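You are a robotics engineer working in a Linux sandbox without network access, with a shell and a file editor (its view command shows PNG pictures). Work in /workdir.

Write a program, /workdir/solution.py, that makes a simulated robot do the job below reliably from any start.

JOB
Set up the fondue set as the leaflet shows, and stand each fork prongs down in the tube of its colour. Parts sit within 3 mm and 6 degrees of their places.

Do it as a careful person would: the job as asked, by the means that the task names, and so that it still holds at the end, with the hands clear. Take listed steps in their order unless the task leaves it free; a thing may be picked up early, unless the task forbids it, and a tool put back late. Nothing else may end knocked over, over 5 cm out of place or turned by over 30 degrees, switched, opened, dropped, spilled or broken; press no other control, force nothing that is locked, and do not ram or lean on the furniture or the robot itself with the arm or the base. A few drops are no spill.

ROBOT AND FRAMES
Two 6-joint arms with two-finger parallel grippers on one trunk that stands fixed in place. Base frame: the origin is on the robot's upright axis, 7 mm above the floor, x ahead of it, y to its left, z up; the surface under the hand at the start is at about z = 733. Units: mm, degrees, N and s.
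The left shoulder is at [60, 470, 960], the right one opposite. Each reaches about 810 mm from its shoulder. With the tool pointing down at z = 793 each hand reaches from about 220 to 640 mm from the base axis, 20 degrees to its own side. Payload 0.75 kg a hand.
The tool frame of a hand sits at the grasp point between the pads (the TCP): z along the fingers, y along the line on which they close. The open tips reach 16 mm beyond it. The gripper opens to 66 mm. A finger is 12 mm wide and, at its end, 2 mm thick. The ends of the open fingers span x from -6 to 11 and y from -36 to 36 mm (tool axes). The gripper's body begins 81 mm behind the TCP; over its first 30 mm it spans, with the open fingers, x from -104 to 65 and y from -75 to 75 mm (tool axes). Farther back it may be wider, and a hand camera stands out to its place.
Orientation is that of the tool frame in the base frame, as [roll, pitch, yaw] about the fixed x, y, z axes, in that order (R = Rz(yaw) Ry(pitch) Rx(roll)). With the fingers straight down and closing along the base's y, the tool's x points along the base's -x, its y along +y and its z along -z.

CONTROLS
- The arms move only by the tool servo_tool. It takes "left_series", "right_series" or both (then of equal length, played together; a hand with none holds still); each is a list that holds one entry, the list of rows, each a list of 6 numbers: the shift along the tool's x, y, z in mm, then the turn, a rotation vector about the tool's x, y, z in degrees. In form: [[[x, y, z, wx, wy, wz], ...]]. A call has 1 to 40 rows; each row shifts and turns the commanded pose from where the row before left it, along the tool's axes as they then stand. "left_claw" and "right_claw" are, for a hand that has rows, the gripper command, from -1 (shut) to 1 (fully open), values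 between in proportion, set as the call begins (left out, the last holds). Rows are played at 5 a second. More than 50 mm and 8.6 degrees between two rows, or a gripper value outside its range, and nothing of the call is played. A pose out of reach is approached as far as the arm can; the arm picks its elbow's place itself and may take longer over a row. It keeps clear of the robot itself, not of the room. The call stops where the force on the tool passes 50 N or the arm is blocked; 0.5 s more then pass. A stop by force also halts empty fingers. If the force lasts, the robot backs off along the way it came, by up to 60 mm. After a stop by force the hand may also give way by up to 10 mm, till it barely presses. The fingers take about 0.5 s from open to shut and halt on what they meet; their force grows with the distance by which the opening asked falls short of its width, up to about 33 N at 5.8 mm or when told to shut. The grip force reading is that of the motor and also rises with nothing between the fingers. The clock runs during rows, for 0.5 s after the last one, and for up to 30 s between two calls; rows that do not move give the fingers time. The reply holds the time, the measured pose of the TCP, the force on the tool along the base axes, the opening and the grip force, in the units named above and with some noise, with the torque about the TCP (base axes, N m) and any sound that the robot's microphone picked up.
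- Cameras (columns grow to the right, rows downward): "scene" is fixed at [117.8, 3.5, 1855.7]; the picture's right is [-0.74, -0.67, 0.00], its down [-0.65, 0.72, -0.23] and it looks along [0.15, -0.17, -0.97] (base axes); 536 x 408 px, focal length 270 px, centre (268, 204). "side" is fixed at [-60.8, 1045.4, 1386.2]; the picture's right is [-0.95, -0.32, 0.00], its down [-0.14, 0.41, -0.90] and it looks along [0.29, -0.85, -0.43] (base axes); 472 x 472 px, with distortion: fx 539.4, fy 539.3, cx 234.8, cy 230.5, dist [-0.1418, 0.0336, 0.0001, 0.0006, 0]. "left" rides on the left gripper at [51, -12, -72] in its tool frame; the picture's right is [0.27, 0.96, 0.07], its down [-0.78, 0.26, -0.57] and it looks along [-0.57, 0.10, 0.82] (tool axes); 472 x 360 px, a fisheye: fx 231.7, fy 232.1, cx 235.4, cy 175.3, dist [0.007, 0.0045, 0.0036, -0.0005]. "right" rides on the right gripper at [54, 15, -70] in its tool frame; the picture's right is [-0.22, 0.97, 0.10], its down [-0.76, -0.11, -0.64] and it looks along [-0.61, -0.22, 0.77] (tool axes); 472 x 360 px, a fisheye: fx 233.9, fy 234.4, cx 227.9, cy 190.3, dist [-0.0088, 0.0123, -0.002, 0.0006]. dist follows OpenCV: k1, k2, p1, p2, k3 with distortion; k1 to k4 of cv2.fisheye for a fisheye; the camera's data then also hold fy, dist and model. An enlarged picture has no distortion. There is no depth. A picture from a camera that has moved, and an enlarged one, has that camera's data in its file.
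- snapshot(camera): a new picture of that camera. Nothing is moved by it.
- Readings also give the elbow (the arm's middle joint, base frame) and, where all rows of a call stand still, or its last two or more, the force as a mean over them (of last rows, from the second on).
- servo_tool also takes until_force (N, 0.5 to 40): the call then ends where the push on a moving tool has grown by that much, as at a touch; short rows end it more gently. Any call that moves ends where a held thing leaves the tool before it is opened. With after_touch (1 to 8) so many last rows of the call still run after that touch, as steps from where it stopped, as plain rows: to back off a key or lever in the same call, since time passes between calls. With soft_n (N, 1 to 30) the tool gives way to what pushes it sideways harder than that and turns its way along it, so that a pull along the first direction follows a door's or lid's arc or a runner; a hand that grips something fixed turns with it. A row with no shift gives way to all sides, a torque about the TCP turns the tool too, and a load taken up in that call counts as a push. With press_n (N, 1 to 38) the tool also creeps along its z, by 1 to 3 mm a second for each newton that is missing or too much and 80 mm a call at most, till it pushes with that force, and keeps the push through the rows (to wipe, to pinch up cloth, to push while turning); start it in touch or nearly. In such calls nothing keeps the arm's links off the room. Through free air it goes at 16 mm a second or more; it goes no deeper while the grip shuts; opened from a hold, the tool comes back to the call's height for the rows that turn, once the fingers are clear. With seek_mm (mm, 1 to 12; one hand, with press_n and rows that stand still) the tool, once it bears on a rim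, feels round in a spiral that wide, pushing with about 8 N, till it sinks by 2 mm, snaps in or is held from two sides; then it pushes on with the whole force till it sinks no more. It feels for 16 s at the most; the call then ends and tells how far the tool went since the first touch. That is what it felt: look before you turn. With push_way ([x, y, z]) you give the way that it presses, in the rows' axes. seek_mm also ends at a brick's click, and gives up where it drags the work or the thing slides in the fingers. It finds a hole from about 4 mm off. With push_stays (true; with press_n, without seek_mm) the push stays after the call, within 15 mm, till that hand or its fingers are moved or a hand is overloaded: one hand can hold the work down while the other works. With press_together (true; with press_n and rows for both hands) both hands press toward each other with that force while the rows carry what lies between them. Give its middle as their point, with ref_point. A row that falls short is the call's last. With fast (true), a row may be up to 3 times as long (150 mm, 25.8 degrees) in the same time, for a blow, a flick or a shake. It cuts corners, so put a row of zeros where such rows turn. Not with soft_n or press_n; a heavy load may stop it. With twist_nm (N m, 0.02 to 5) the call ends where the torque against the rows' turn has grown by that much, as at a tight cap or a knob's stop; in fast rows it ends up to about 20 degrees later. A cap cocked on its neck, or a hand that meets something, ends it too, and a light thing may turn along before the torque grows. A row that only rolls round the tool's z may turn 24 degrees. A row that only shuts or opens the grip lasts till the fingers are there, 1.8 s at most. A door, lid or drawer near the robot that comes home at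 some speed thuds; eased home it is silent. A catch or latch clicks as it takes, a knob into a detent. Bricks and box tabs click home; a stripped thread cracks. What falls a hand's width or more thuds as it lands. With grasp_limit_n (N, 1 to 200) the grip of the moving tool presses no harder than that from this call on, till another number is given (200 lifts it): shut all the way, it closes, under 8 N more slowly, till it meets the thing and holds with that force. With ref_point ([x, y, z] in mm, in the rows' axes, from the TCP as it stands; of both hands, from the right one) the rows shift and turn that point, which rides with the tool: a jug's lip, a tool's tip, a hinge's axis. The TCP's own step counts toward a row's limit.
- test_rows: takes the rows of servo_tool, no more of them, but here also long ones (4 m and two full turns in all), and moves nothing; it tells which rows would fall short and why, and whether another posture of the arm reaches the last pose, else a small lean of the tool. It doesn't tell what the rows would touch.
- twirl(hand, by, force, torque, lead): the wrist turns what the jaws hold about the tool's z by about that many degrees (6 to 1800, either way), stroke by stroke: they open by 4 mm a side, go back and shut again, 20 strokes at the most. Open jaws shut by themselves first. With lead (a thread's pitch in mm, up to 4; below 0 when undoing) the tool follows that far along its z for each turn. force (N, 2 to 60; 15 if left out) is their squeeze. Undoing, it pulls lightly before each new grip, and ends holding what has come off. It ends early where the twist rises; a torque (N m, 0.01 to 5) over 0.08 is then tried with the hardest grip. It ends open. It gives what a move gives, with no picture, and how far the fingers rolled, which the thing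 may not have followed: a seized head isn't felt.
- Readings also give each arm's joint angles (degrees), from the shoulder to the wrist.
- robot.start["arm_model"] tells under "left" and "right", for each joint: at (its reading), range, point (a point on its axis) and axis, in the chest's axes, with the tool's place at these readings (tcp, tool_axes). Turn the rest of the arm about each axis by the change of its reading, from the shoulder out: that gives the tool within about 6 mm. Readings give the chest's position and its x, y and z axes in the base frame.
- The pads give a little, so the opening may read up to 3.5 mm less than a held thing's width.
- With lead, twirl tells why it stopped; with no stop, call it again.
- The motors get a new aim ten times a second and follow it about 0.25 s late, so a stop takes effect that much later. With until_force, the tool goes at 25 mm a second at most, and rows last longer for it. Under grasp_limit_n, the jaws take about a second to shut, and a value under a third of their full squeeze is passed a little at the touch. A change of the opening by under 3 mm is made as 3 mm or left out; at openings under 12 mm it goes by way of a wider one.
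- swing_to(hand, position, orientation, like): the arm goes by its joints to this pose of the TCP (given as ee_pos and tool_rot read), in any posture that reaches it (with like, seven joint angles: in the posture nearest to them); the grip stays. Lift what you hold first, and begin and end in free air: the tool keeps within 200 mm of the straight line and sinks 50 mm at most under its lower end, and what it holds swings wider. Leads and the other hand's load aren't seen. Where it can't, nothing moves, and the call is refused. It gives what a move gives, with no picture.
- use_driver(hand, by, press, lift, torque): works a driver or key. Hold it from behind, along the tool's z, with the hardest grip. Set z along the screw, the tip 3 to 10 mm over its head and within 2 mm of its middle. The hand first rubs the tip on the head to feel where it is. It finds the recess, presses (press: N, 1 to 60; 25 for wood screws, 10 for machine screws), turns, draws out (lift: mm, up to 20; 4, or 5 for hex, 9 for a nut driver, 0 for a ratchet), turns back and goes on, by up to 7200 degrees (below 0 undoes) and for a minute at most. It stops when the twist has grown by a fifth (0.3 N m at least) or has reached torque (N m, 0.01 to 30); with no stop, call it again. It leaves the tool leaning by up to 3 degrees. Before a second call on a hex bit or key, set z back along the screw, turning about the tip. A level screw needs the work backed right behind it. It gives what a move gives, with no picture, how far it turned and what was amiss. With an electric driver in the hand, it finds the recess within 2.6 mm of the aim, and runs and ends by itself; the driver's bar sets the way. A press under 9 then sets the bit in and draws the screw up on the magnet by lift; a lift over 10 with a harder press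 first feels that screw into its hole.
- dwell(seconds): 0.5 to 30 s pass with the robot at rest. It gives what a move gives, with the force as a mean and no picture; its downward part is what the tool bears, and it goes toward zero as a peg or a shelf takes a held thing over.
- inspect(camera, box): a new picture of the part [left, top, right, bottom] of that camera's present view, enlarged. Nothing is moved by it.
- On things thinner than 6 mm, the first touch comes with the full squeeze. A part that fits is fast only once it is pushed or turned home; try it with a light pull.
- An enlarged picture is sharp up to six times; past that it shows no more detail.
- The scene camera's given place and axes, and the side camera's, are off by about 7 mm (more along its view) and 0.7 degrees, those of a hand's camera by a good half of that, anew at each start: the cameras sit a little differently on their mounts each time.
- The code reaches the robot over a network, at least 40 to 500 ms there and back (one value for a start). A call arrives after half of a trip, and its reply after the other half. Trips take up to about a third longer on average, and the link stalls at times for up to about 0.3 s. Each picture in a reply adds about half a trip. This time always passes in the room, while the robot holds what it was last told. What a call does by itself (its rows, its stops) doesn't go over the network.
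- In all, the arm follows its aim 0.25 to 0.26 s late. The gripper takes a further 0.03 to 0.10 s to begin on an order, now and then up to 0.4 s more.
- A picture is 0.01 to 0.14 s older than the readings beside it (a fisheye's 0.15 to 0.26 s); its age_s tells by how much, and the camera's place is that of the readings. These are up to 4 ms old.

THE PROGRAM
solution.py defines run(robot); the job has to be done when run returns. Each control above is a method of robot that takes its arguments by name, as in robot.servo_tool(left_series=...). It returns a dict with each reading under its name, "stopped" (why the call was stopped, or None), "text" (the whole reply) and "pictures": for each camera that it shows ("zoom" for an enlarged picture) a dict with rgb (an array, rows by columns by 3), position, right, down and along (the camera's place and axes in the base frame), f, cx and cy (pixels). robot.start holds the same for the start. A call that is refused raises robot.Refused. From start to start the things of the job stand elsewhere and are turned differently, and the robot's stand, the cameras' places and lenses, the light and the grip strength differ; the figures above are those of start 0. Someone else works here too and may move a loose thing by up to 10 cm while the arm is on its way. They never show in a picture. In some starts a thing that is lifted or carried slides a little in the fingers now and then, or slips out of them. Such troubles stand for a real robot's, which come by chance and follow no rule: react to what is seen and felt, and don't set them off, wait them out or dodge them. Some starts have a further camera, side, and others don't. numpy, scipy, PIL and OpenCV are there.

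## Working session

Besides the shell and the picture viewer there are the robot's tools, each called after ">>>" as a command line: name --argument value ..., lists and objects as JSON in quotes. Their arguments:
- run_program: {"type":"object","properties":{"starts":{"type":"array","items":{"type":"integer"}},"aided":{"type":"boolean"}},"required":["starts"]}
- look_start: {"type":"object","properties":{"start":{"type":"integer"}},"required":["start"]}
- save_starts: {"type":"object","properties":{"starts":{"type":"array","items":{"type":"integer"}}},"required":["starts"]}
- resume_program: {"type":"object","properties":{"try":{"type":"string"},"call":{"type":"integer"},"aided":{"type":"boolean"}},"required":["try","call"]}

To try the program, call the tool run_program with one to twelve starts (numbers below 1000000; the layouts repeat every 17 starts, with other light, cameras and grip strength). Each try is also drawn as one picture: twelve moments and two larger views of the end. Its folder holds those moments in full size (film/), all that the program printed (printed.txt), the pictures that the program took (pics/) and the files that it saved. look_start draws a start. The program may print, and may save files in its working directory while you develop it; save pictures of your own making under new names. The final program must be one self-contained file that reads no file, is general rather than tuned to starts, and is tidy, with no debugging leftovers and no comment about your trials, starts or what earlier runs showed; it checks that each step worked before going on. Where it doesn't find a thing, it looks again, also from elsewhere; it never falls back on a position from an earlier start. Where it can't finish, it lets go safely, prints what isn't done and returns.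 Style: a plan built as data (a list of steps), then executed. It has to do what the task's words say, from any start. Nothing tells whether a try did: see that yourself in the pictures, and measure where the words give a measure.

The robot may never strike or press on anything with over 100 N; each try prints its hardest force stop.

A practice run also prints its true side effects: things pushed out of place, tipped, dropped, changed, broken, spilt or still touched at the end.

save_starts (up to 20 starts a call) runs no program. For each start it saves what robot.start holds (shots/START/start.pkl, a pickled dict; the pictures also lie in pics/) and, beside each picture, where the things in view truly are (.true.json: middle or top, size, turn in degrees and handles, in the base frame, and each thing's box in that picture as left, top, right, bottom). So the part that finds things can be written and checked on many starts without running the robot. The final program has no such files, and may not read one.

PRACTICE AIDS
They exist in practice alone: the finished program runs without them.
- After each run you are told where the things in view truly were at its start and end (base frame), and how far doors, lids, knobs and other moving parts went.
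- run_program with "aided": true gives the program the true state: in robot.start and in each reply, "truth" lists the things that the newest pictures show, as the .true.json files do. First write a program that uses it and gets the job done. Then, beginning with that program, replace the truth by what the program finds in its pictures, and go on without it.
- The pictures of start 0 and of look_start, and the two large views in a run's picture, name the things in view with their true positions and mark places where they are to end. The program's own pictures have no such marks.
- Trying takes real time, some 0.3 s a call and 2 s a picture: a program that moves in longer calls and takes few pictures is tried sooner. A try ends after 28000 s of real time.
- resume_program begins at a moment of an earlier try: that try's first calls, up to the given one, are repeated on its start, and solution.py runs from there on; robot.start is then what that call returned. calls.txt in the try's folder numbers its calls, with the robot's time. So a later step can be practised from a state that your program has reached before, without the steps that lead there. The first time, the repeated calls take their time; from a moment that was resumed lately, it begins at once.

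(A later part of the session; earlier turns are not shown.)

```bash
cd /workdir && ls runs | tail -20 && cat show.sh && cat lg.sh && wc -l src/*.py
```

```text
049_start66
049_start83
050_start49
050_start66
050_start83
051_start66
052_start66
052_start83
053_start70
053_start71
053_start72
053_start73
053_start74
053_start75
053_start76
053_start77
053_start78
053_start79
053_start80
053_start81
#!/bin/bash
# show.sh RUN START FROM TO [exclude-regex] [width]
awk -v a=$3 -v b=$4 '{n=substr($2,2)+0; if(n>=a&&n<=b)print}' runs/$1_start$2/log.txt | grep -v -E "${5:-creep|hover}" | sed -E 's/^ *[0-9]+ //; s/ +/ /g; s/\[ /[/g; s/ \]/]/g; s/belief-true/b-t/; s/score //' | cut -c1-${6:-130}
#!/bin/bash
# short view of the logs of a run
for d in runs/$1_start*; do echo "== ${d##*start}: $(grep END $d/log.txt | tr -s ' ') $(grep -E 'TROUBLE|SOUND|Error|NOT FOUND' $d/log.txt | sed -E 's/^ *[0-9]+ //; s/TROUBLE (the )?//; s/ arm was stopped \(stopped in row/ stop/; s/\((left|right) hand\): (the)?//; s/\(the readings.*//; s/held thing left the tool.*/slip/; s/force on the tool.*/force/; s/ +/ /g' | cut -c1-60 | head -${2:-12} | tr '\n' ';')"; echo "   $(grep -o -E '[a-z]+\*? [0-9./]+ MOVED [0-9. ]+' $d/log.txt | awk '$4>3||/\*/{printf "%s %s/%s; ",$1,$4,$5}' | cut -c1-120) $(grep DONE $d/log.txt | sed -E 's/.*DONE (burner |fuel |stove |iron )?(...).*error ([0-9.]+).*/\2 \3/' | awk '$2>0.45{printf "%s %s ",$1,$2}') offers+$(grep -c -E 'hover (8.5|20.5|12.5|25.5|11.5|9.5|72.5)' $d/log.txt | awk '{print $1-12}')"; done
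   123 src/a_geo.py
   184 src/b_shape.py
   161 src/c_parts.py
   254 src/d_view.py
   102 src/e_belief.py
    97 src/f_top.py
   389 src/g_arm.py
   254 src/h_world.py
   355 src/i_plan.py
   501 src/j_work.py
    76 src/k_main.py
  2496 total
```

```bash
cd /workdir && cat src/j_work.py
```

```text
# ---------------------------------------------------------------------------
# Skills: calibrating, finding, picking, placing and recovering
# ---------------------------------------------------------------------------

# Where a part is offered in turn until it goes in: along and across the hand, in units of the step's play.
OFFERS = ((0, 0), (0, 0), (1, 0), (-1, 0), (0, 1), (0, -1), (2, 0), (-2, 0), (0, 2), (0, -2), (3, 0), (-3, 0))
# The parts of the table at which a hand's camera looks for a thing that doesn't show from above.
LOOKOUTS = ((420, -200), (420, 150), (400, -480), (400, 400), (620, -300), (620, 100))


@dataclass(eq=False)
class Step:
    """One part and its place on the slab."""
    text: str
    parts: list             # any loose one of these serves
    place: np.ndarray
    depth: float            # how far the part sinks into, or over, what takes it
    stage: int = 0          # the steps of one stage may come in any order
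    guides: tuple = ()      # the steps whose parts take this one
    after: tuple = ()       # other steps that have to be done first
    play: float = 1.0       # by how many millimetres an offer is moved after one that failed
    allowed: tuple = (3.0, 6.0)     # how far off, and how far turned, it may seem; more if its place holds it captive
    part: Thing = None      # the part that is in the place
    riders: tuple = ()      # the steps whose parts are resting on it
    tries: int = 0
    done: bool = False

    def error(self):
        """How far the part is from its place, as a share of what is allowed."""
        off, kind = inverse(self.place) @ self.part.local, self.part.kind
        yaw = wrap(yaw_of(off), kind.period) if kind.period and not kind.slender else 0.0
        aside = max(norm(apply(off - HERE, share * kind.shape.middle * [1, 1, 0])[:2]) for share in (0, 1))
        distance = math.hypot(aside, max(off[2, 3], 0.3 * -off[2, 3]))
        return max(distance / self.allowed[0], math.hypot(tilt_of(off), yaw) / self.allowed[1])

    def passes(self):
        """Whether the part is well within its limits; with each try, less is asked."""
        return self.error() < 0.6 + 0.05 * self.tries


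class Worker:
    def __init__(self, robot):
        self.robot, self.world = robot, World(robot)
        self.planner = Planner(self.world)
        self.shunned = []       # the grasps that were tried since a step last went well
        self.slides_left = 4

    # Getting about

    @staticmethod
    def parking(arm):
        return flat(230, 680 * arm.sign, 1080, 50 * arm.sign) @ turn(1, 180)

    def go(self, arm, tool):
        if not arm.friction.plausible:
            arm.regain()
        path, arm.ceiling = self.planner.route(arm, tool), -np.inf
        arm.follow(path)

    def travel(self, arm, tool):
        """Takes a hand to a pose; the other one gets out of the way unless it holds something."""
        other = self.world.other_arm(arm)
        if not other.held:
            self.park(other)
        self.go(arm, tool)
        arm.ceiling = tool[2, 3]

    def park(self, *arms):
        """Parks these hands, the highest first."""
        for arm in sorted(arms, key=lambda arm: -arm.hand.pose[2, 3]):
            if not arm.parked:
                self.go(arm, self.parking(arm))
                arm.parked = True

    def swing_away(self, arm):
        """Parks a hand that is high above the table, from any posture."""
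        arm.swing(self.parking(arm))
        arm.parked = True

    def go_to_see(self, arm, points, distances, seen_from=(), apart=None, along=np.zeros(3)):
        views = self.planner.viewpoints(arm, points, distances, seen_from, apart, along)
        if len(views):
            self.travel(arm, views[0])
        return len(views) > 0

    # Finding things

    def prepare(self):
        """Finds the things and calibrates the arms; returns the tube of each colour."""
        world = self.world
        for arm in world.arms:
            self.swing_away(arm)
        world.survey()
        self.locate([world.slab])
        for arm in world.arms:
            self.calibrate(arm)
        shot = self.look_over()
        self.locate([world.slab])
        self.planner.mark_ground()
        return world.tube_colours(shot)

    def calibrate(self, arm):
        """Learns how the camera sits from the fingers, and the errors of the joints from views of the slab."""
        world, seen_from, misses = self.world, [], 0
        while len(seen_from) < 3 + misses:
            points = apply(world.slab.pose, SLAB.points)
            if not self.go_to_see(arm, points[::20], (170, 230, 300), seen_from, world.slab):
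                break
            if not seen_from:
                self.find_mount(arm)
                arm.grip(WIDEST)
            seen_from.append(arm.joints)
            shot = world.shots(arm, points, 1)[0]
            fit = world.measure(shot, world.slab, news=False)
            if fit.score > SEEN + max(0.06 - 0.03 * misses, 0):
                world.absorb(shot, world.slab, fit)
            elif (misses := misses + 1) > 3 or not world.still_there(world.slab):
                raise Trouble("the slab isn't where it was")

    def find_mount(self, arm):
        """Fits the fingers at three openings, and takes the fit that agrees best with the other two."""
        world, found = self.world, []
        for opening in (30, 42, 54):
            arm.grip(opening, 5)
            ends = [(x, y * (opening / 2 + 6), z) for x, z in ((-8, 0), (10, FINGER_TIP + 12)) for y in (-1, 1)]
            shot = world.shots(arm, apply(arm.hand.pose, ends), 1)[0]
            sighting = Sighting(shot.image, seen_fingers(arm.opening))
            found.append((shot, sighting.fit(shot.back @ arm.hand.pose, world.belief.doubt(arm.hand, arm.camera), 16)))
        shot, fit = min(found, key=lambda entry: sum(gap(entry[1].at, other.at)[0] for _, other in found))
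        if not fit.good:
            raise Trouble(f"the {arm.side} camera doesn't show the fingers")
        world.absorb(shot, arm.hand, fit)

    def locate(self, parts):
        """One of these that is loose and whose place is known; if there is none, the hands' cameras search."""
        world, parts = self.world, [part for part in parts if not part.seated]
        for x, y in LOOKOUTS:
            if any(part.located for part in parts):
                break
            arm = next(arm for arm in world.arms if arm.sign * y > 0)
            area = apply(world.table.pose, [(x + dx, y + dy, 0) for dx in (-60, 60) for dy in (-60, 60)])
            if self.go_to_see(arm, area, (260, 330)):
                world.search(world.top_shot_by(arm), parts)
        found = [part for part in parts if part.located]
        if not found:
            raise Trouble(f"the {parts[0].name} is nowhere to be seen")
        return found[0]

    @staticmethod
    def near(thing, point, reach=110):
        points = apply(thing.pose, thing.kind.points)
        return points[np.linalg.norm(points - point, axis=1) < reach]

    # Picking

    def look_at_loose(self, arm, thing, tool):
        """Measures a thing that is about to be gripped; if it doesn't show, it may lie higher, lower or askew."""
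        world = self.world
        holders = [(world.block, world.nudge(world.block))] if thing.parent is world.block else []
        askew = loose((3, 3, 8, 6, 6, 0), upright_at(thing.pose, thing.shape.middle))
        for jolt in (world.nudge(thing), world.nudge(thing) + askew):
            if world.look(arm, self.near(thing, tool[:3, 3]), holders + [(thing, jolt)])[thing].good:
                return
        thing.missed.append(thing.middle)
        raise Trouble(f"the {thing.name} isn't where it was")

    def seize(self, thing, move):
        """Brings the fingers round a thing and shuts them."""
        arm, grasp = move.arm, move.grasp

        def tool():
            return thing.pose @ move.spin @ grasp.at

        arm.claw = grasp.opening
        self.travel(arm, shift(z=HOVER) @ tool())
        self.look_at_loose(arm, thing, tool())
        arm.hover(tool(), TIPS, 13, 1.5)
        self.look_at_loose(arm, thing, tool())
        arm.hover(tool(), TIPS, 4, 1.2)
        if arm.sink(tool(), TIPS) > 3.2:
            raise Trouble(f"the fingers don't get down to the {thing.name}")
        arm.grip(0)
        if arm.empty or not -4.5 < arm.opening - grasp.width < 3:
            arm.grip(grasp.opening)
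            thing.missed.append(thing.middle)
            raise Trouble(f"the fingers didn't close on the {thing.name}")

    def draw_in_slab(self):
        """Slides the slab nearer if it has been pushed out of the arms' reach."""
        world, slab = self.world, self.locate([self.world.slab])
        while self.slides_left and (move := self.planner.slab_move()):
            self.slides_left -= 1
            self.seize(slab, move)
            arm, start = move.arm, move.arm.hand.pose
            with contextlib.suppress(Trouble):
                arm.straight(move.spot @ inverse(slab.pose) @ start, 3)
                arm.relax()
            arm.grip(move.grasp.opening)
            slab.put(world.table, shift(*arm.offset(start, TIPS)[:2]) @ slab.local, loose((5, 5, 0.2, 0.1, 0.1, 6)))
            self.recover()
            self.look_over()
            self.locate([slab])

    def pick(self, thing, move):
        arm = move.arm
        self.seize(thing, move)
        self.take(arm, thing, move)
        *corners, top = self.planner.hoist(arm)
        arm.straight(top, 0.3 * arm.pace, corners)
        self.look_in_hand(arm)

    def drag(self, thing, move):
        """Raises one side of a thing that lies flat, and drags it to where that side is propped up."""
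        arm = move.arm
        self.seize(thing, move)
        self.take(arm, thing, move)
        arm.load(thing.kind.mass / 2)
        *corners, end = np.array([thing.pose, *move.track]) @ self.planner.raised(thing.kind, move.grasp)
        arm.straight(end, 7, corners)
        with contextlib.suppress(Trouble):
            arm.sink(move.spot @ move.grasp.at, TIPS, 2)
        self.leave(arm, move.spot)

    def take(self, arm, thing, move):
        """From now on the thing rides in the hand. The pads have centred it, and may have turned a thin wall."""
        local, spin = inverse(arm.hand.pose) @ thing.pose @ move.spin, adjoint(inverse(move.spin))
        doubt = spin @ self.world.belief.doubt(thing, arm.hand) @ spin.T
        doubt += loose((0.4, 0.6, 0.4, 1, 0.5, 1 if move.grasp.width > 6 else 3.5), move.grasp.at @ shift(z=10))
        local[1, 3] -= (local @ move.grasp.at)[1, 3]
        arm.held, arm.source = thing, (thing.parent, thing.pose)
        thing.put(arm.hand, local, doubt)
        thing.seated, thing.missed = False, []
        arm.load(thing.kind.mass)

    @staticmethod
    def slide(arm):
        """The covariance of a slide in the fingers. A fork's swing can be told only if its prongs are in view."""
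        thing = arm.held
        turns = (1, 5 if arm.faces(thing.local[None, :3, 3])[0] else 0.7, 1) if thing.kind.slender else (3, 5, 1.5)
        return loose((3, 0.4, 3, *turns), inverse(thing.local) @ shift(z=10))

    def look_in_hand(self, arm):
        thing, slide = arm.held, self.slide(arm)
        sinking = loose((0, 0, 12, 0, 0, 0), upright_at(thing.pose, thing.shape.middle))
        for reach, jolt in ((110, slide), (155, 6 * slide), (155, 3 * slide + sinking)):
            if self.world.look(arm, self.near(thing, arm.hand.pose[:3, 3], reach), [(thing, jolt)])[thing].good:
                return
        raise Trouble(f"the {thing.name} doesn't sit in the hand as it should")

    # Placing

    def set_down(self, arm, places, costs=0.0):
        """Sets the held thing down at the best of these places on the table."""
        thing, place = arm.held, self.planner.place_for(arm, places, 35, costs)
        self.travel(arm, shift(z=35) @ place @ inverse(thing.local))
        fit = self.world.look(arm, self.near(thing, arm.hand.pose[:3, 3], 190), [(thing, self.slide(arm))])[thing]
        tool = self.planner.place_for(arm, place[None], 35) @ inverse(thing.local)
        if fit.good:
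            arm.hover(tool, TIPS, 8, 3)
        if arm.sink(tool, TIPS, -1) > 15 and fit.good:
            raise Trouble(f"the {thing.name} doesn't get down to the table")
        self.leave(arm, place)

    def leave(self, arm, place):
        """Lets go of a thing that has been set down, and measures how it has settled."""
        thing = arm.held
        self.let_go(arm, place, self.world.table)
        self.world.look(arm, self.near(thing, arm.hand.pose[:3, 3], 190), [(thing, self.world.nudge(thing))])

    def target_of(self, step):
        """The step's place, shifted toward the parts that take it."""
        shifts = [(guide.part.local - guide.place)[:2, 3] for guide in step.guides]
        return self.world.slab.pose @ shift(*np.mean([(0, 0), *shifts], 0)) @ step.place

    def look_at_place(self, arm, step, height):
        """Measures the held part, and then its foot against what takes it, with every camera that is near."""
        world, thing, slide = self.world, arm.held, self.slide(arm)
        takers, found = [world.slab] + [guide.part for guide in step.guides], set()
        if thing.kind.slender:
            self.look_in_hand(arm)
        reach, around, slide = (50, 30, 0.3 * slide) if thing.kind.slender else (190, 80, slide)
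        lookers = [looker for looker in (world.other_arm(arm), arm) if not looker.parked]
        for looker in lookers:
            points = np.vstack([self.near(thing, thing.pose[:3, 3] + max(step.depth - height, 0) * UP, reach),
                                self.near(world.slab, apply(self.target_of(step), step.depth * UP), around)])
            things = [(taker, None if taker in found else world.nudge(taker, 2, 1)) for taker in takers]
            fits = world.look(looker, points, things + [(thing, slide)])
            found |= {seen for seen, fit in fits.items() if fit.good}
        if found.isdisjoint(takers) and not fits[world.slab].hidden:
            raise Trouble("the slab isn't where it was")
        if thing not in found:
            self.look_in_hand(arm)

    def post_spotter(self, arm, place):
        """Brings the other hand to where its camera will see the foot of the held part at this place."""
        world, spotter, outline = self.world, self.world.other_arm(arm), arm.held.kind.points
        points = apply(place, outline[outline[:, 2] < 65])
        with contextlib.suppress(NoWay):
            if self.go_to_see(spotter, points[some(len(points), 40)], (200, 260, 320), apart=arm.held,
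                              along=arm.hand.pose[:3, 1]):
                world.look(spotter, self.near(world.slab, place[:3, 3], 200), [(world.slab, None)], 1)

    @staticmethod
    def entered(thing, target, depth):
        """Whether a part is down in what takes it, and neither caught on its rim nor beside it."""
        rises = apply(thing.pose - target, thing.kind.sole)[:, 2]
        return rises.max() < np.clip(0.7 * depth, 4.5, 10) and norm(apply(thing.pose - target, depth * UP)[:2]) < 7

    def insert(self, arm, step):
        """Brings the held part down into its place and lets go."""
        thing, rise, target = arm.held, step.depth + 25, self.target_of(step)
        spin = inverse(target) @ self.planner.place_for(arm, target @ thing.kind.turns, rise)

        def aim(along=0, across=0):
            tool = self.target_of(step) @ spin @ inverse(thing.local)
            aside = step.play * (across * tool[:3, 1] + along * np.cross(tool[:3, 1], UP))
            return shift(*aside[:2]) @ tool, thing.local[:3, 3]

        self.travel(arm, shift(z=rise) @ aim()[0])
        self.post_spotter(arm, shift(z=step.depth + 5) @ target @ spin)
        self.look_at_place(arm, step, rise)
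        for offer in OFFERS:
            self.planner.place_for(arm, (self.target_of(step) @ spin)[None], rise)
            arm.hover(*aim(), step.depth + 7, 1.5)
            self.look_at_place(arm, step, step.depth + 7)
            arm.hover(*aim(*offer), step.depth + 2.5, 0.7)
            height = arm.sink(*aim(*offer), 0.15 * step.depth if thing.kind.level else 0.8)
            if height < 15:
                self.look_at_place(arm, step, height)
                if self.entered(thing, self.target_of(step) @ spin, step.depth):
                    break
        else:
            raise Trouble(f"the {thing.name} doesn't go into its place")
        if thing.kind.level:
            self.centre(arm, step, aim)
        self.let_go(arm, self.target_of(step) @ spin, self.world.slab)

    def centre(self, arm, step, aim):
        """Eases the held part, which is down in its place, to the middle of it. A heavy one is slid there."""
        kind = arm.held.kind
        for lift, tolerance in zip((2, 3.5, 4.5), min(step.allowed[0] / 3, 3) * np.array([1.0, 1.3, 1.6])):
            if kind.mass > 0.15:
                arm.load(0.4 * kind.mass)
                arm.ease(*aim(), 0.7 * tolerance)
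            else:
                arm.hover(*aim(), lift, 0.7 * tolerance, 5, free=False)
            arm.sink(*aim(), 0.4)
            self.look_at_place(arm, step, 0)
            if norm(arm.offset(*aim())[:2]) < tolerance:
                break

    def let_go(self, arm, target, onto):
        """Opens the fingers and lifts the hand clear."""
        thing = arm.held
        arm.load(0.0)
        turned = turn(2, yaw_of(thing.pose @ inverse(target))) @ target
        place = pose([*thing.pose[:2, 3], target[2, 3]], turned[:3, :3])
        arm.held, doubt = None, 0.3 + 0.12 * tilt_of(place) * thing.kind.thin
        thing.put(onto, inverse(onto.pose) @ place, loose((0, 0, doubt, doubt, doubt, 0), upright_at(place, (0, 0, 0))))
        thing.loosen(self.world.nudge(thing, 1, 1.5))
        arm.grip(min(arm.opening + RELEASE, WIDEST))
        top = apply(place, thing.kind.points)[:, 2].max()
        arm.straight(shift(z=max(HOVER, top + 20 - apply(arm.hand.pose, TIPS)[2])) @ arm.hand.pose, 10)

    def look_at_seated(self, arm, thing, place):
        """Measures a part that was put in its place, from other sides if a camera misses it."""
        world, seen_from = self.world, []
        if thing.kind.slender:
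            thing.loosen(loose((1, 1, 0.5, 3, 3, 10), shift(z=25)))
        settling = loose((3, 3, 3, 3, 3, 3 if thing.kind.period else 0))
        while True:
            points = self.near(thing, thing.middle)
            fits = [world.look(looker, points, [(world.slab, None), (thing, settling)])[thing]
                    for looker in (world.other_arm(arm), arm) if not looker.parked]
            disputed = any(fit.score < SEEN / 2 and not fit.hidden for fit in fits) and not seen_from
            if any(fit.good for fit in fits) and not disputed:
                self.bed(thing, place)
                return
            seen_from.append(arm.joints)
            if len(seen_from) > 2 or not self.go_to_see(arm, points[::5], (110, 160), seen_from, thing):
                thing.lose()
                raise Trouble(f"the {thing.name} didn't stay in its place")

    def bed(self, thing, place):
        """A part that seems to be about as low as its place, or lower, rests on what takes it."""
        if thing.local[2, 3] - place[2, 3] < 1.2:
            at = shift(z=place[2, 3] - thing.local[2, 3]) @ thing.local
            self.world.belief.absorb(thing, self.world.slab, at, np.diag([0, 0, 10, 0, 0, 0]))

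    def recheck(self, step):
        """Whether a part that seemed to be out of its place passes when it is seen from near by."""
        thing = step.part
        arm = min(self.world.arms, key=lambda arm: gap(arm.shoulder, thing.pose)[0])
        thing.loosen(self.world.nudge(thing, 1, 1.5))
        if self.go_to_see(arm, self.near(thing, thing.middle)[::5], (110, 160), apart=thing):
            self.look_at_seated(arm, thing, step.place)
        return step.passes()

    def straighten(self, step):
        """Turns a part in its place, together with the parts that rest on it."""
        world, move = self.world, self.planner.slide_for(step.part, self.target_of(step))
        if not move:
            raise Trouble(f"there is no way to grip the {step.part.name}")
        arm = move.arm
        self.seize(step.part, move)
        arm.hover(self.target_of(step) @ move.grasp.at, TIPS, 0, 0.6, 4, free=False)
        arm.relax()
        arm.grip(move.grasp.opening)
        change, parts = step.place @ inverse(step.part.local), [each.part for each in (step, *step.riders)]
        for part in parts:
            part.put(world.slab, change @ part.local, world.nudge(part, 1, 2))
        self.back_off(arm)
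        shown = [(world.slab, None)] + [(part, world.nudge(part, 2, 4)) for part in parts if part.kind.has_handle]
        world.look(arm, self.near(step.part, step.part.middle), shown)

    def install(self, step):
        """Carries out one step, by way of the table if no single grasp serves."""
        self.draw_in_slab()
        if step.part and self.recheck(step):
            return
        if step.riders:
            self.straighten(step)
            return
        thing = step.part or self.locate(step.parts)
        for _ in range(4):
            self.park(*self.world.arms)
            move = self.planner.move_for(thing, self.target_of(step), step.depth + 25, self.shunned)
            self.shunned.append(move.grasp)
            if move.spot is None:
                self.pick(thing, move)
                self.insert(move.arm, step)
                self.look_at_seated(move.arm, thing, step.place)
                thing.seated, step.part, self.shunned = True, thing, []
                return
            if move.track:
                self.drag(thing, move)
            else:
                self.pick(thing, move)
                self.set_down(move.arm, move.spot @ thing.kind.turns)
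            self.shunned.pop()
        raise Trouble(f"the {thing.name} doesn't come within reach of its place")

    # Recovering

    def look_over(self):
        self.park(*self.world.arms)
        return self.world.survey()

    @staticmethod
    def back_off(arm):
        """Lifts a hand to the height from which it came down, and notes if it has lost its load."""
        if arm.held and arm.empty:
            arm.load(0.0)
            arm.held.lose()
            arm.held = None
        if not arm.held and not arm.claw:
            arm.grip(arm.opening + RELEASE)
        rise, arm.ceiling = arm.ceiling - arm.hand.pose[2, 3], -np.inf
        if rise > 5:
            arm.straight(shift(z=rise) @ arm.hand.pose, 10)

    def put_back(self, arm):
        """Sets the held thing down where it was taken, or on free table near there."""
        thing, (support, source) = arm.held, arm.source
        places, costs = self.planner.free_places(thing)
        costs += np.linalg.norm(carried(places, thing.shape.middle[None])[:, 0] - apply(source, thing.shape.middle),
                                axis=1) / 150
        if support is self.world.table:
            places, costs = np.concatenate([places, [source]]), np.append(costs, 0)
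        turns = thing.kind.turns
        self.set_down(arm, (places[:, None] @ turns).reshape(-1, 4, 4), np.repeat(costs, len(turns)))

    def recover(self):
        """After a trouble: both hands empty and parked."""
        arms = sorted((arm for arm in self.world.arms if not arm.parked), key=lambda arm: bool(arm.held))
        for arm in arms:
            self.back_off(arm)
        for arm in arms:
            if arm.held:
                self.put_back(arm)
            self.park(arm)

    def retreat(self):
        """The last resort: a hand lowers what it holds until it bears on something, lets go, rises and swings away."""
        for arm in self.world.arms:
            start, table = arm.hand.pose, self.world.table.pose[2, 3]
            if arm.held:
                thing = arm.held
                with contextlib.suppress(Trouble):
                    arm.sink(shift(z=table - apply(thing.pose, thing.kind.points)[:, 2].min()) @ start, TIPS)
                arm.load(0.0)
                arm.held = None
                thing.put(self.world.table, inverse(self.world.table.pose) @ thing.pose, loose((5, 5, 5, 5, 5, 5)))
                arm.grip(arm.opening + RELEASE)
            if not arm.parked:
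                with contextlib.suppress(Trouble):
                    for rise in np.arange(40, table + 320 - start[2, 3], 40):
                        arm.straight(shift(z=rise) @ start)
                self.swing_away(arm)
```

```bash
cd /workdir && grep -n -E "TROUBLE|DONE|MOVE|STEP|Step" runs/053_start75/log.txt | cut -c1-200 | head -60; cat dev_tail.py | head -150
```

```text
40:  123 #68 MOVE burner cup right cost 17.1 grasp 61 final  real 176
161:  264 #150 DONE burner cup error 0.26 [-0.7  0.2 -1.  -0.1 -0.2  0.1] true [-52.7 -25.5  28.5] yaw -14 tilt 0 belief-true [ 0.1 -0.1 -1.4]
163:  280 #165 MOVE fuel tin right cost 7.1 grasp 8 final  real 331
250:  372 #211 DONE fuel tin error 0.24 [  0.2  -1.4  -0.9   0.   -0.2 -59.7] true [-45.9  -1.2  35.5] yaw 84 tilt 0 belief-true [ 0.3 -0.  -1.4]
252:  388 #226 MOVE burner cover right cost 7.7 grasp 1 [ 418.8 -247.6  747.3]  real 439
288:  466 #258 MOVE burner cover right cost 2.4 grasp 8 final  real 496
443:  594 #335 DONE burner cover error 0.82 [-1.6  1.4 -1.  -0.1  0.  -1.4] true [-40.  -25.6  46.5] yaw 14 tilt 0 belief-true [-0.5  0.3 -1. ]
449:  637 #354 MOVE burner cover right cost 2.6 grasp 8 final  real 664
575:  737 #415 DONE burner cover error 0.22 [-0.4 -0.4 -1.  -0.1 -0.   0. ] true [-37.5 -26.9  46.5] yaw 16 tilt 0 belief-true [-0.8  0.4 -0.9]
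576:  755 #430 survey slab 0.47/2917, leaf 0.64/1666, caqu 0.63/1273, ring 0.66/1120, rest 0.60/674, bloc 0.78/526, cove* 0.51/769, cup* 0.51/142 MOVED 0.0 1.3, tin* 0.00/0, red 0.60/573, yell 0.73/57
577:  755 #430 MOVE stove leg right cost 12.9 grasp 21 final  real 805
639:  838 #469 DONE stove leg error 0.07 [ -0.3  -0.3  -0.9  -0.1  -0.  -60.3] true [-45.7  66.1  61.5] yaw 45 tilt 0 belief-true [ 0.2 -0.2 -0.9]
641:  856 #484 MOVE stove leg right cost 6.9 grasp 9 final  real 896
713:  949 #529 DONE stove leg error 0.03 [ -0.   -0.1  -0.8   0.1  -0.  -59.6] true [-102.   -32.2   61.5] yaw 71 tilt 0 belief-true [-0.2 -0.8 -0.8]
714:  965 #544 survey slab 0.46/2767, leaf 0.64/1666, caqu 0.64/1273, ring 0.67/1120, rest 0.59/674, bloc 0.81/526 MOVED 0.9 0.5, cove* 0.54/769, cup* 0.51/140, tin* 0.00/0, red 0.61/573, yell 0.74/57
715:  965 #544 MOVE stove leg right cost 0.6 grasp 14 final  real 1005
780: 1053 #586 DONE stove leg error 0.17 [ -1.    0.6  -0.3   0.7   0.8 -45.1] true [ 12.1 -32.9  61.5] yaw -29 tilt 0 belief-true [-0.4  0.1 -0.3]
782: 1068 #601 MOVE iron ring left cost 80.9 grasp 30 [433.8 -72.6 741.5]  real 1104
821: 1148 #635 MOVE iron ring right cost 16.4 grasp 82 [ 414.5 -300.8  754.8] DRAG real 1165
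851: 1212 #664 MOVE iron ring right cost 10.0 grasp 57 final  real 1216
1441: 1542 #888 TROUBLE the iron ring doesn't go into its place
1460: 1593 #921 survey slab 0.45/2680, leaf 0.64/1667, caqu 0.63/1273, ring 0.67/1115, rest 0.65/1138 MOVED 5.1 0.5, bloc 0.82/398, cove* 0.64/679 MOVED 2.1 0.2, cup* 0.47/218, tin* 0.00/0, red 0.62/5
1465: 1612 #924 DONE burner cover error 0.42 [-1.2  0.  -1.  -0.1 -0.   0.2] true [-39.2 -25.6  46.5] yaw 15 tilt 0 belief-true [ 0.1 -0.7 -0.9]
1467: 1619 #938 MOVE iron ring right cost 11.4 grasp 57 final  real 1804
2090: 2002 #1196 TROUBLE the iron ring doesn't go into its place
2108: 2048 #1226 MOVE iron ring right cost 11.5 grasp 137 [ 415.3 -300.   754.5]  real 2283
2145: 2122 #1259 MOVE iron ring right cost 7.5 grasp 52 final  real 2331
2740: 2454 #1490 TROUBLE the iron ring doesn't go into its place
2759: 2511 #1523 MOVE iron ring right cost 9.0 grasp 52 final  real 2840
3349: 2852 #1749 TROUBLE the iron ring doesn't go into its place
3368: 2909 #1782 MOVE iron ring right cost 10.7 grasp 52 final  real 3346
3977: 3270 #2027 TROUBLE the iron ring doesn't go into its place
3981: 3302 #2033 TROUBLE the right arm was stopped (stopped in row 5 (right hand): the held thing left the tool; the commanded pose is now the measured one)
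3985: 3310 #2048 MOVE iron ring right cost 9.8 grasp 63 final  real 3790
4008: 3363 #2069 TROUBLE the fingers don't get down to the iron ring
4011: 3378 #2085 MOVE blue fork left cost 5.2 grasp 8 [448.8  77.4 744. ]  real 3824
4049: 3460 #2120 MOVE blue fork right cost 0.7 grasp 2 final  real 3865
4125: 3566 #2174 DONE blue fork error 0.35 [ -3.2  -6.   -0.8  -6.8   1.8 -19.3] true [113.4  70.2 119.5] yaw -15 tilt 4 belief-true [-0.3  1.7 -1.1]
4127: 3582 #2189 MOVE green fork left cost 6.5 grasp 2 [448.8 -97.6 744.7]  real 3954
4159: 3654 #2216 MOVE green fork right cost 1.4 grasp 4 final  real 3985
4242: 3761 #2275 DONE green fork error 0.04 [   0.5   -0.7   -0.2    0.2   -0.6 -120.7] true [110.6  21.3 119.5] yaw -119 tilt 0 belief-true [ 0.2  0.5 -0.2]
4244: 3781 #2291 MOVE yellow fork left cost 4.5 grasp 7 [423.8  77.4 744.6]  real 4084
4281: 3861 #2324 MOVE yellow fork right cost 0.4 grasp 2 final  real 4123
4359: 3967 #2379 DONE yellow fork error 0.10 [  -0.7   -0.2   -0.4    1.1   -2.1 -120.5] true [108.6 -20.1 119.5] yaw -121 tilt 2 belief-true [-0.2  0.5 -0.4]
4361: 3989 #2395 MOVE red fork left cost 4.7 grasp 7 [423.8  77.4 744.7]  real 4225
4402: 4076 #2432 MOVE red fork right cost 0.4 grasp 2 final  real 4270
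4480: 4179 #2486 DONE red fork error 0.13 [  -0.4    0.5    0.1    1.5   -2.8 -123.1] true [108.2 -63.1 119.5] yaw -123 tilt 3 belief-true [ 0.1  0.3 -0. ]

# ======== dev instrumentation ========
import time, traceback, pickle, os
np.set_printoptions(precision=1,suppress=True,linewidth=200)
LOG=open('log.txt','w'); G={'truth':[], 'n':0,'clock':0,'t0':time.time(),'call':0,'shots':[]}
def log(*a): print('%5.0f #%d'%(G['clock'],G['call']),*a,file=LOG,flush=True)
def watch(n):
    w=G.get('w'); T={t['name']:t for t in G['truth']}
    for name,th in ((('burner cover',w.cover),('burner cup',w.cup),('small caquelon',w.pot),('slate slab',w.cup)) if w else ()):
        if not th.seated: G.pop(name,None)
        elif name in T:
            p=np.r_[T[name]['centre'],T[name]['yaw']]
            if name in G and np.abs(p-G[name]).sum()>0: log('SHIFT',name,p-G[name],n,'since',G[name+'#'])
            G[name]=p; G[name+'#']=G['call']
class Spy:
    def __init__(s,r): s.r=r; s.start=r.start; s.Refused=r.Refused
    def __getattr__(s,n):
        def f(**k):
            r=getattr(s.r,n)(**k); G['call']+=1; G['clock']=r.get('clock',G['clock']); G['reply']=r
            if r.get('truth'): G['truth']=r['truth']; watch(n)
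            if r.get('stopped'): log('STOPPED',*[r[s+k] for s in('left','right') if s in r['stopped'] for k in('_wrist_force','_joint angles','_opening')])
            for line in r.get('text','').split('\n'):
                if any(w in line.lower() for w in('sound','thud','click','heard')): log('SOUND',line[:150])
            return r
        return f
def wrapm(cls,name,after=None,before=None):
    old=getattr(cls,name)
    def new(*a,**k):
        if before: before(*a,**k)
        r=old(*a,**k)
        if after: after(r,*a,**k)
        return r
    setattr(cls,name,staticmethod(new) if isinstance(cls.__dict__[name],staticmethod) else new)
def sd(w,a,b): return np.sqrt(np.diag(w.belief.doubt(a,b)))
def _pre(w,shot,thing,jolt=None,news=True,margin=0): G['pre']=shot.back@thing.pose
def _meas(fit,w,shot,thing,jolt=None,news=True,margin=0):
    G["w"]=w
    if not shot.arm and jolt is None and (thing.parent is w.table or thing.parent is w.slab and fit.length>600): return
    if not hasattr(shot,'n'): G['n']+=1; shot.n=G['n']; shot.out=np.ascontiguousarray((255*(shot.image.rgb[...,::-1]/255.)**.7).astype('u1'))
    if not shot.arm:
        mv=gap(G['pre'],shot.back@thing.pose); G.setdefault('top',[]).append('%s%s %.2f/%d%s'%(thing.name.split()[-1 if not thing.colour else 0][:4],'*'*thing.seated,fit.score,fit.length,' MOVED %.1f %.1f'%mv if sum(mv)>.01 else ''))
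        draw(shot.out,w,shot,thing,(0,0,255) if fit.score>SEEN else (255,0,255)); return
    c=shift(*thing.shape.middle); d=unstep(inverse(G['pre']@c)@fit.at@c)
    log('   pic',shot.n,thing.name,'score %.2f len %d'%(fit.score,fit.length),'d',d,'' if fit.score>SEEN else 'MISS')
    if fit.length>0:
        draw(shot.out,w,shot,thing,(0,0,255) if fit.score>SEEN else (255,0,255)); cv2.imwrite('o%03d.jpg'%shot.n,shot.out,[1,85])
    if KEEP and shot.arm: G['shots'].append(dict(n=shot.n,name=thing.name,kind=thing.kind.name,pic=dict(rgb=shot.image.rgb,f=shot.image.f,cx=shot.image.centre[0]+.5,cy=shot.image.centre[1]+.5),at=shot.back@thing.pose,pre=G['pre'],score=fit.score,hand=shot.back@shot.arm.hand.pose,opening=shot.arm.opening,held=shot.arm.held is thing,table=shot.back@w.table.pose,others=[(t.kind.name,shot.back@t.pose) for t in w.others(thing)]))
KEEP=False
wrapm(World,'measure',_meas,_pre)
def true_rel(w,thing):
    """truth of a thing (nearest of its kind) relative to the true slab, next to the belief"""
    T=G['truth']; sl=[t for t in T if t['name']=='slate slab']; c=apply(thing.pose,CENTRE[thing.kind.name]); C=[t for t in T if NAMES.get(t['name']) is thing.kind]
    if sl: G['slab']=flat(*sl[0]['centre'],sl[0]['yaw'])@shift(z=-43.5)
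    if not C or 'slab' not in G: return ''
    t=min(C,key=lambda t:norm(c-t['centre'])); rel=apply(inverse(G['slab']),t['centre'])
    return 'true %s yaw %.0f tilt %s belief-true %s'%(rel,wrap(t['yaw']-yaw_of(G['slab'])),t['tilt'],apply(inverse(w.slab.pose),c)-rel)
def _look(r,w,arm,points,things,most=2):
    th=things[-1][0]; log('  ',th.name,'tilt %.1f'%tilt_of(th.pose),true_rel(w,th),*(['inhand',th.local[:3,3],'sd',sd(w,th,w.slab)[:3]] if th is arm.held and th.kind is FORK else []))
wrapm(World,'look',_look)
wrapm(World,'find',lambda r,w,sh,se,th:log('find',th.name,(th.middle,round(tilt_of(th.pose)),true_rel(w,th)) if th.located else 'NOT FOUND'))
def _srv(shot,w):
    log('survey',', '.join(G.pop('top',[])))
    if hasattr(shot,'n'): cv2.imwrite('s%03d.jpg'%shot.n,shot.out,[1,80])
wrapm(World,'survey',_srv)
def _ins(r,k,step): log('DONE',step.part.name,'error %.2f'%step.error(),unstep(inverse(step.place)@step.part.local),true_rel(k.world,step.part))
wrapm(Worker,'install',_ins)
wrapm(Worker,'find_mount',lambda f,k,arm:log('mount',k.world.belief.mean[arm.camera.index]))
wrapm(Worker,'calibrate',lambda r,k,arm:log('calib',arm.side,'off',k.world.belief.mean[arm.offsets],'base',k.world.belief.mean[arm.base.index],'cam',k.world.belief.mean[arm.camera.index],'sd',sd(k.world,arm.hand,k.world.slab)))
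wrapm(Planner,'move_for',lambda m,p,th,*a,**k:log('MOVE',th.name,m.arm.side,'cost %.1f'%m.cost,'grasp',[g is m.grasp for g in th.kind.grasps].index(True),'final' if m.spot is None else apply(m.spot,th.shape.middle),'DRAG'*bool(m.track),'real %.0f'%(time.time()-G['t0'])))
def _str(r,arm,tool,*a,**k): log('     straight err',arm.hand.pose[:3,3]-tool[:3,3],'%.1f'%gap(arm.hand.pose,tool)[1],'open',arm.opening)
wrapm(Arm,'straight',_str)
def _crp(r,arm,tool,point,*a,**k): log('     creep err',apply(arm.hand.pose,point)-apply(tool,point),'%.1f'%gap(arm.hand.pose,tool)[1],'sl',''.join('-0+'[int(round(v))+1] for v in arm.slack),'open',arm.opening)
wrapm(Arm,'creep',_crp)
wrapm(Arm,'grip',lambda r,arm,o,*a,**k:log('   grip',o,'->',arm.opening,G['reply'][arm.side+'_grip_force']))
G['moves']=[]
wrapm(Arm,'regain',None,lambda arm:log('REGAIN',arm.side,arm.friction.mean.T.ravel()))
def _fb(arm,path,free=True): G['mv']=dict(side=arm.side,q0=arm.joints.copy(),goal=path[-1],rows=len(path),free=free,s0=arm.slack.copy())
def _fa(r,arm,path,free=True):
    fr=chain(arm.joints); lev=np.zeros(6)
    if arm.held and arm.mass: m=apply(fr[-1]@arm.held.local,arm.held.shape.middle); lev=np.array([np.cross(m-f[:3,3],UP)@f[:3,k] for f,k in zip(fr,JOINT_AXES)])
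    G['moves'].append(dict(G['mv'],q=arm.joints.copy(),cmd=arm.command.copy(),slack=arm.slack.copy(),held=arm.held.kind.name if arm.held and arm.mass else '',lev=lev,F=np.r_[G['reply'][arm.side+'_wrist_force'],G['reply'][arm.side+'_moment']],call=G['call']))
wrapm(Arm,'follow',_fa,_fb)
wrapm(Worker,'travel',lambda r,k,arm,tool:log('   travel',arm.side,'err',arm.hand.pose[:3,3]-tool[:3,3],'q',np.round(arm.joints).astype(int),'open',arm.opening))
wrapm(Worker,'entered',lambda r,th,t,d:log('   entered',r,'%.1f %.1f'%(apply(th.pose-t,th.kind.sole)[:,2].max(),norm(apply(th.pose-t,d*UP)[:2]))))
wrapm(Arm,'sink',lambda r,arm,tool,point,*a:log('   sink',arm.offset(tool,point)))
wrapm(Arm,'hover',lambda r,arm,tool,point,h,*a,**k:log('   hover',h,arm.offset(tool,point)))
_init=Trouble.__init__
def dump(w,name):
    fr=[w.table,w.overhead]+w.things+[f for a in w.arms for f in(a.base,a.hand,a.camera)]; ix=lambda f:next((i for i,g in enumerate(fr) if g is f),None)
    pickle.dump(dict(mean=w.belief.mean,cov=w.belief.covariance,frames=[(ix(f.parent),f.nominal,getattr(f,'seated',0)) for f in fr],arms=[dict(joints=a.joints,opening=a.opening,claw=a.claw,parked=a.parked,held=ix(a.held)) for a in w.arms],ground=G.get('ground')),open(name,'wb'))
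wrapm(Planner,'mark_ground',lambda r,p:G.update(ground=p.ground))
def _ti(s,*a):
    log('TROUBLE',*a); _init(s,*a)
    if 'w' in G: dump(G['w'],'state%d.pkl'%G['call'])
Trouble.__init__=_ti
_run=run
def run(robot):
    pickle.dump({k:v for k,v in robot.start.items()},open('start.pkl','wb'))
    try: (experiment if 'experiment' in globals() else _run)(Spy(robot))
    except Exception: log(traceback.format_exc()); print(traceback.format_exc()[-160:])
    final(); log('END real %.0f'%(time.time()-G['t0']))
    pickle.dump(G['moves'],open('moves.pkl','wb'))
    if KEEP: pickle.dump(G['shots'],open('shots.pkl','wb'))
_print=print
def print(*a,**k):
    if 'file' in k or not str(a[0]).startswith('Trouble'): _print(*a,**k)
_mk=make_plan
def make_plan(w,t): G['plan']=_mk(w,t); return G['plan']
def final():
    w=G.get('w')
    for st in G.get('plan',[]):
        if st.part: log('FINAL',st.part.name,'tries',st.tries,'error %.2f'%st.error(),true_rel(w,st.part))
wrapm(Planner,'hoist',lambda h,p,arm:len(h)>1 and log('HOIST',h[1][:3,3]-h[0][:3,3],'burden %.1f'%burden(arm.joints,arm.mass)))
wrapm(Arm,'ease',lambda r,arm,tool,point,*a:log('   ease',arm.offset(tool,point)))
def _mc(r,shot,fork,fit,screens):
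    t=shot.image.colours(apply(fit.at,CAP[Sighting(shot.image,fork.shape,screens).in_view(fit.at,CAP)]))
    if len(t)>5 and fit.good and likeness(t,0,fork.colour).max()<.7: log('COLOUR',fork.colour,r,'%.2f'%likeness(t,0,fork.colour).max(),'score %.2f'%fit.score,len(t),chroma(np.median(t,0))*10,'hand' if shot.arm else 'top')
wrapm(World,'miscoloured',_mc)
```

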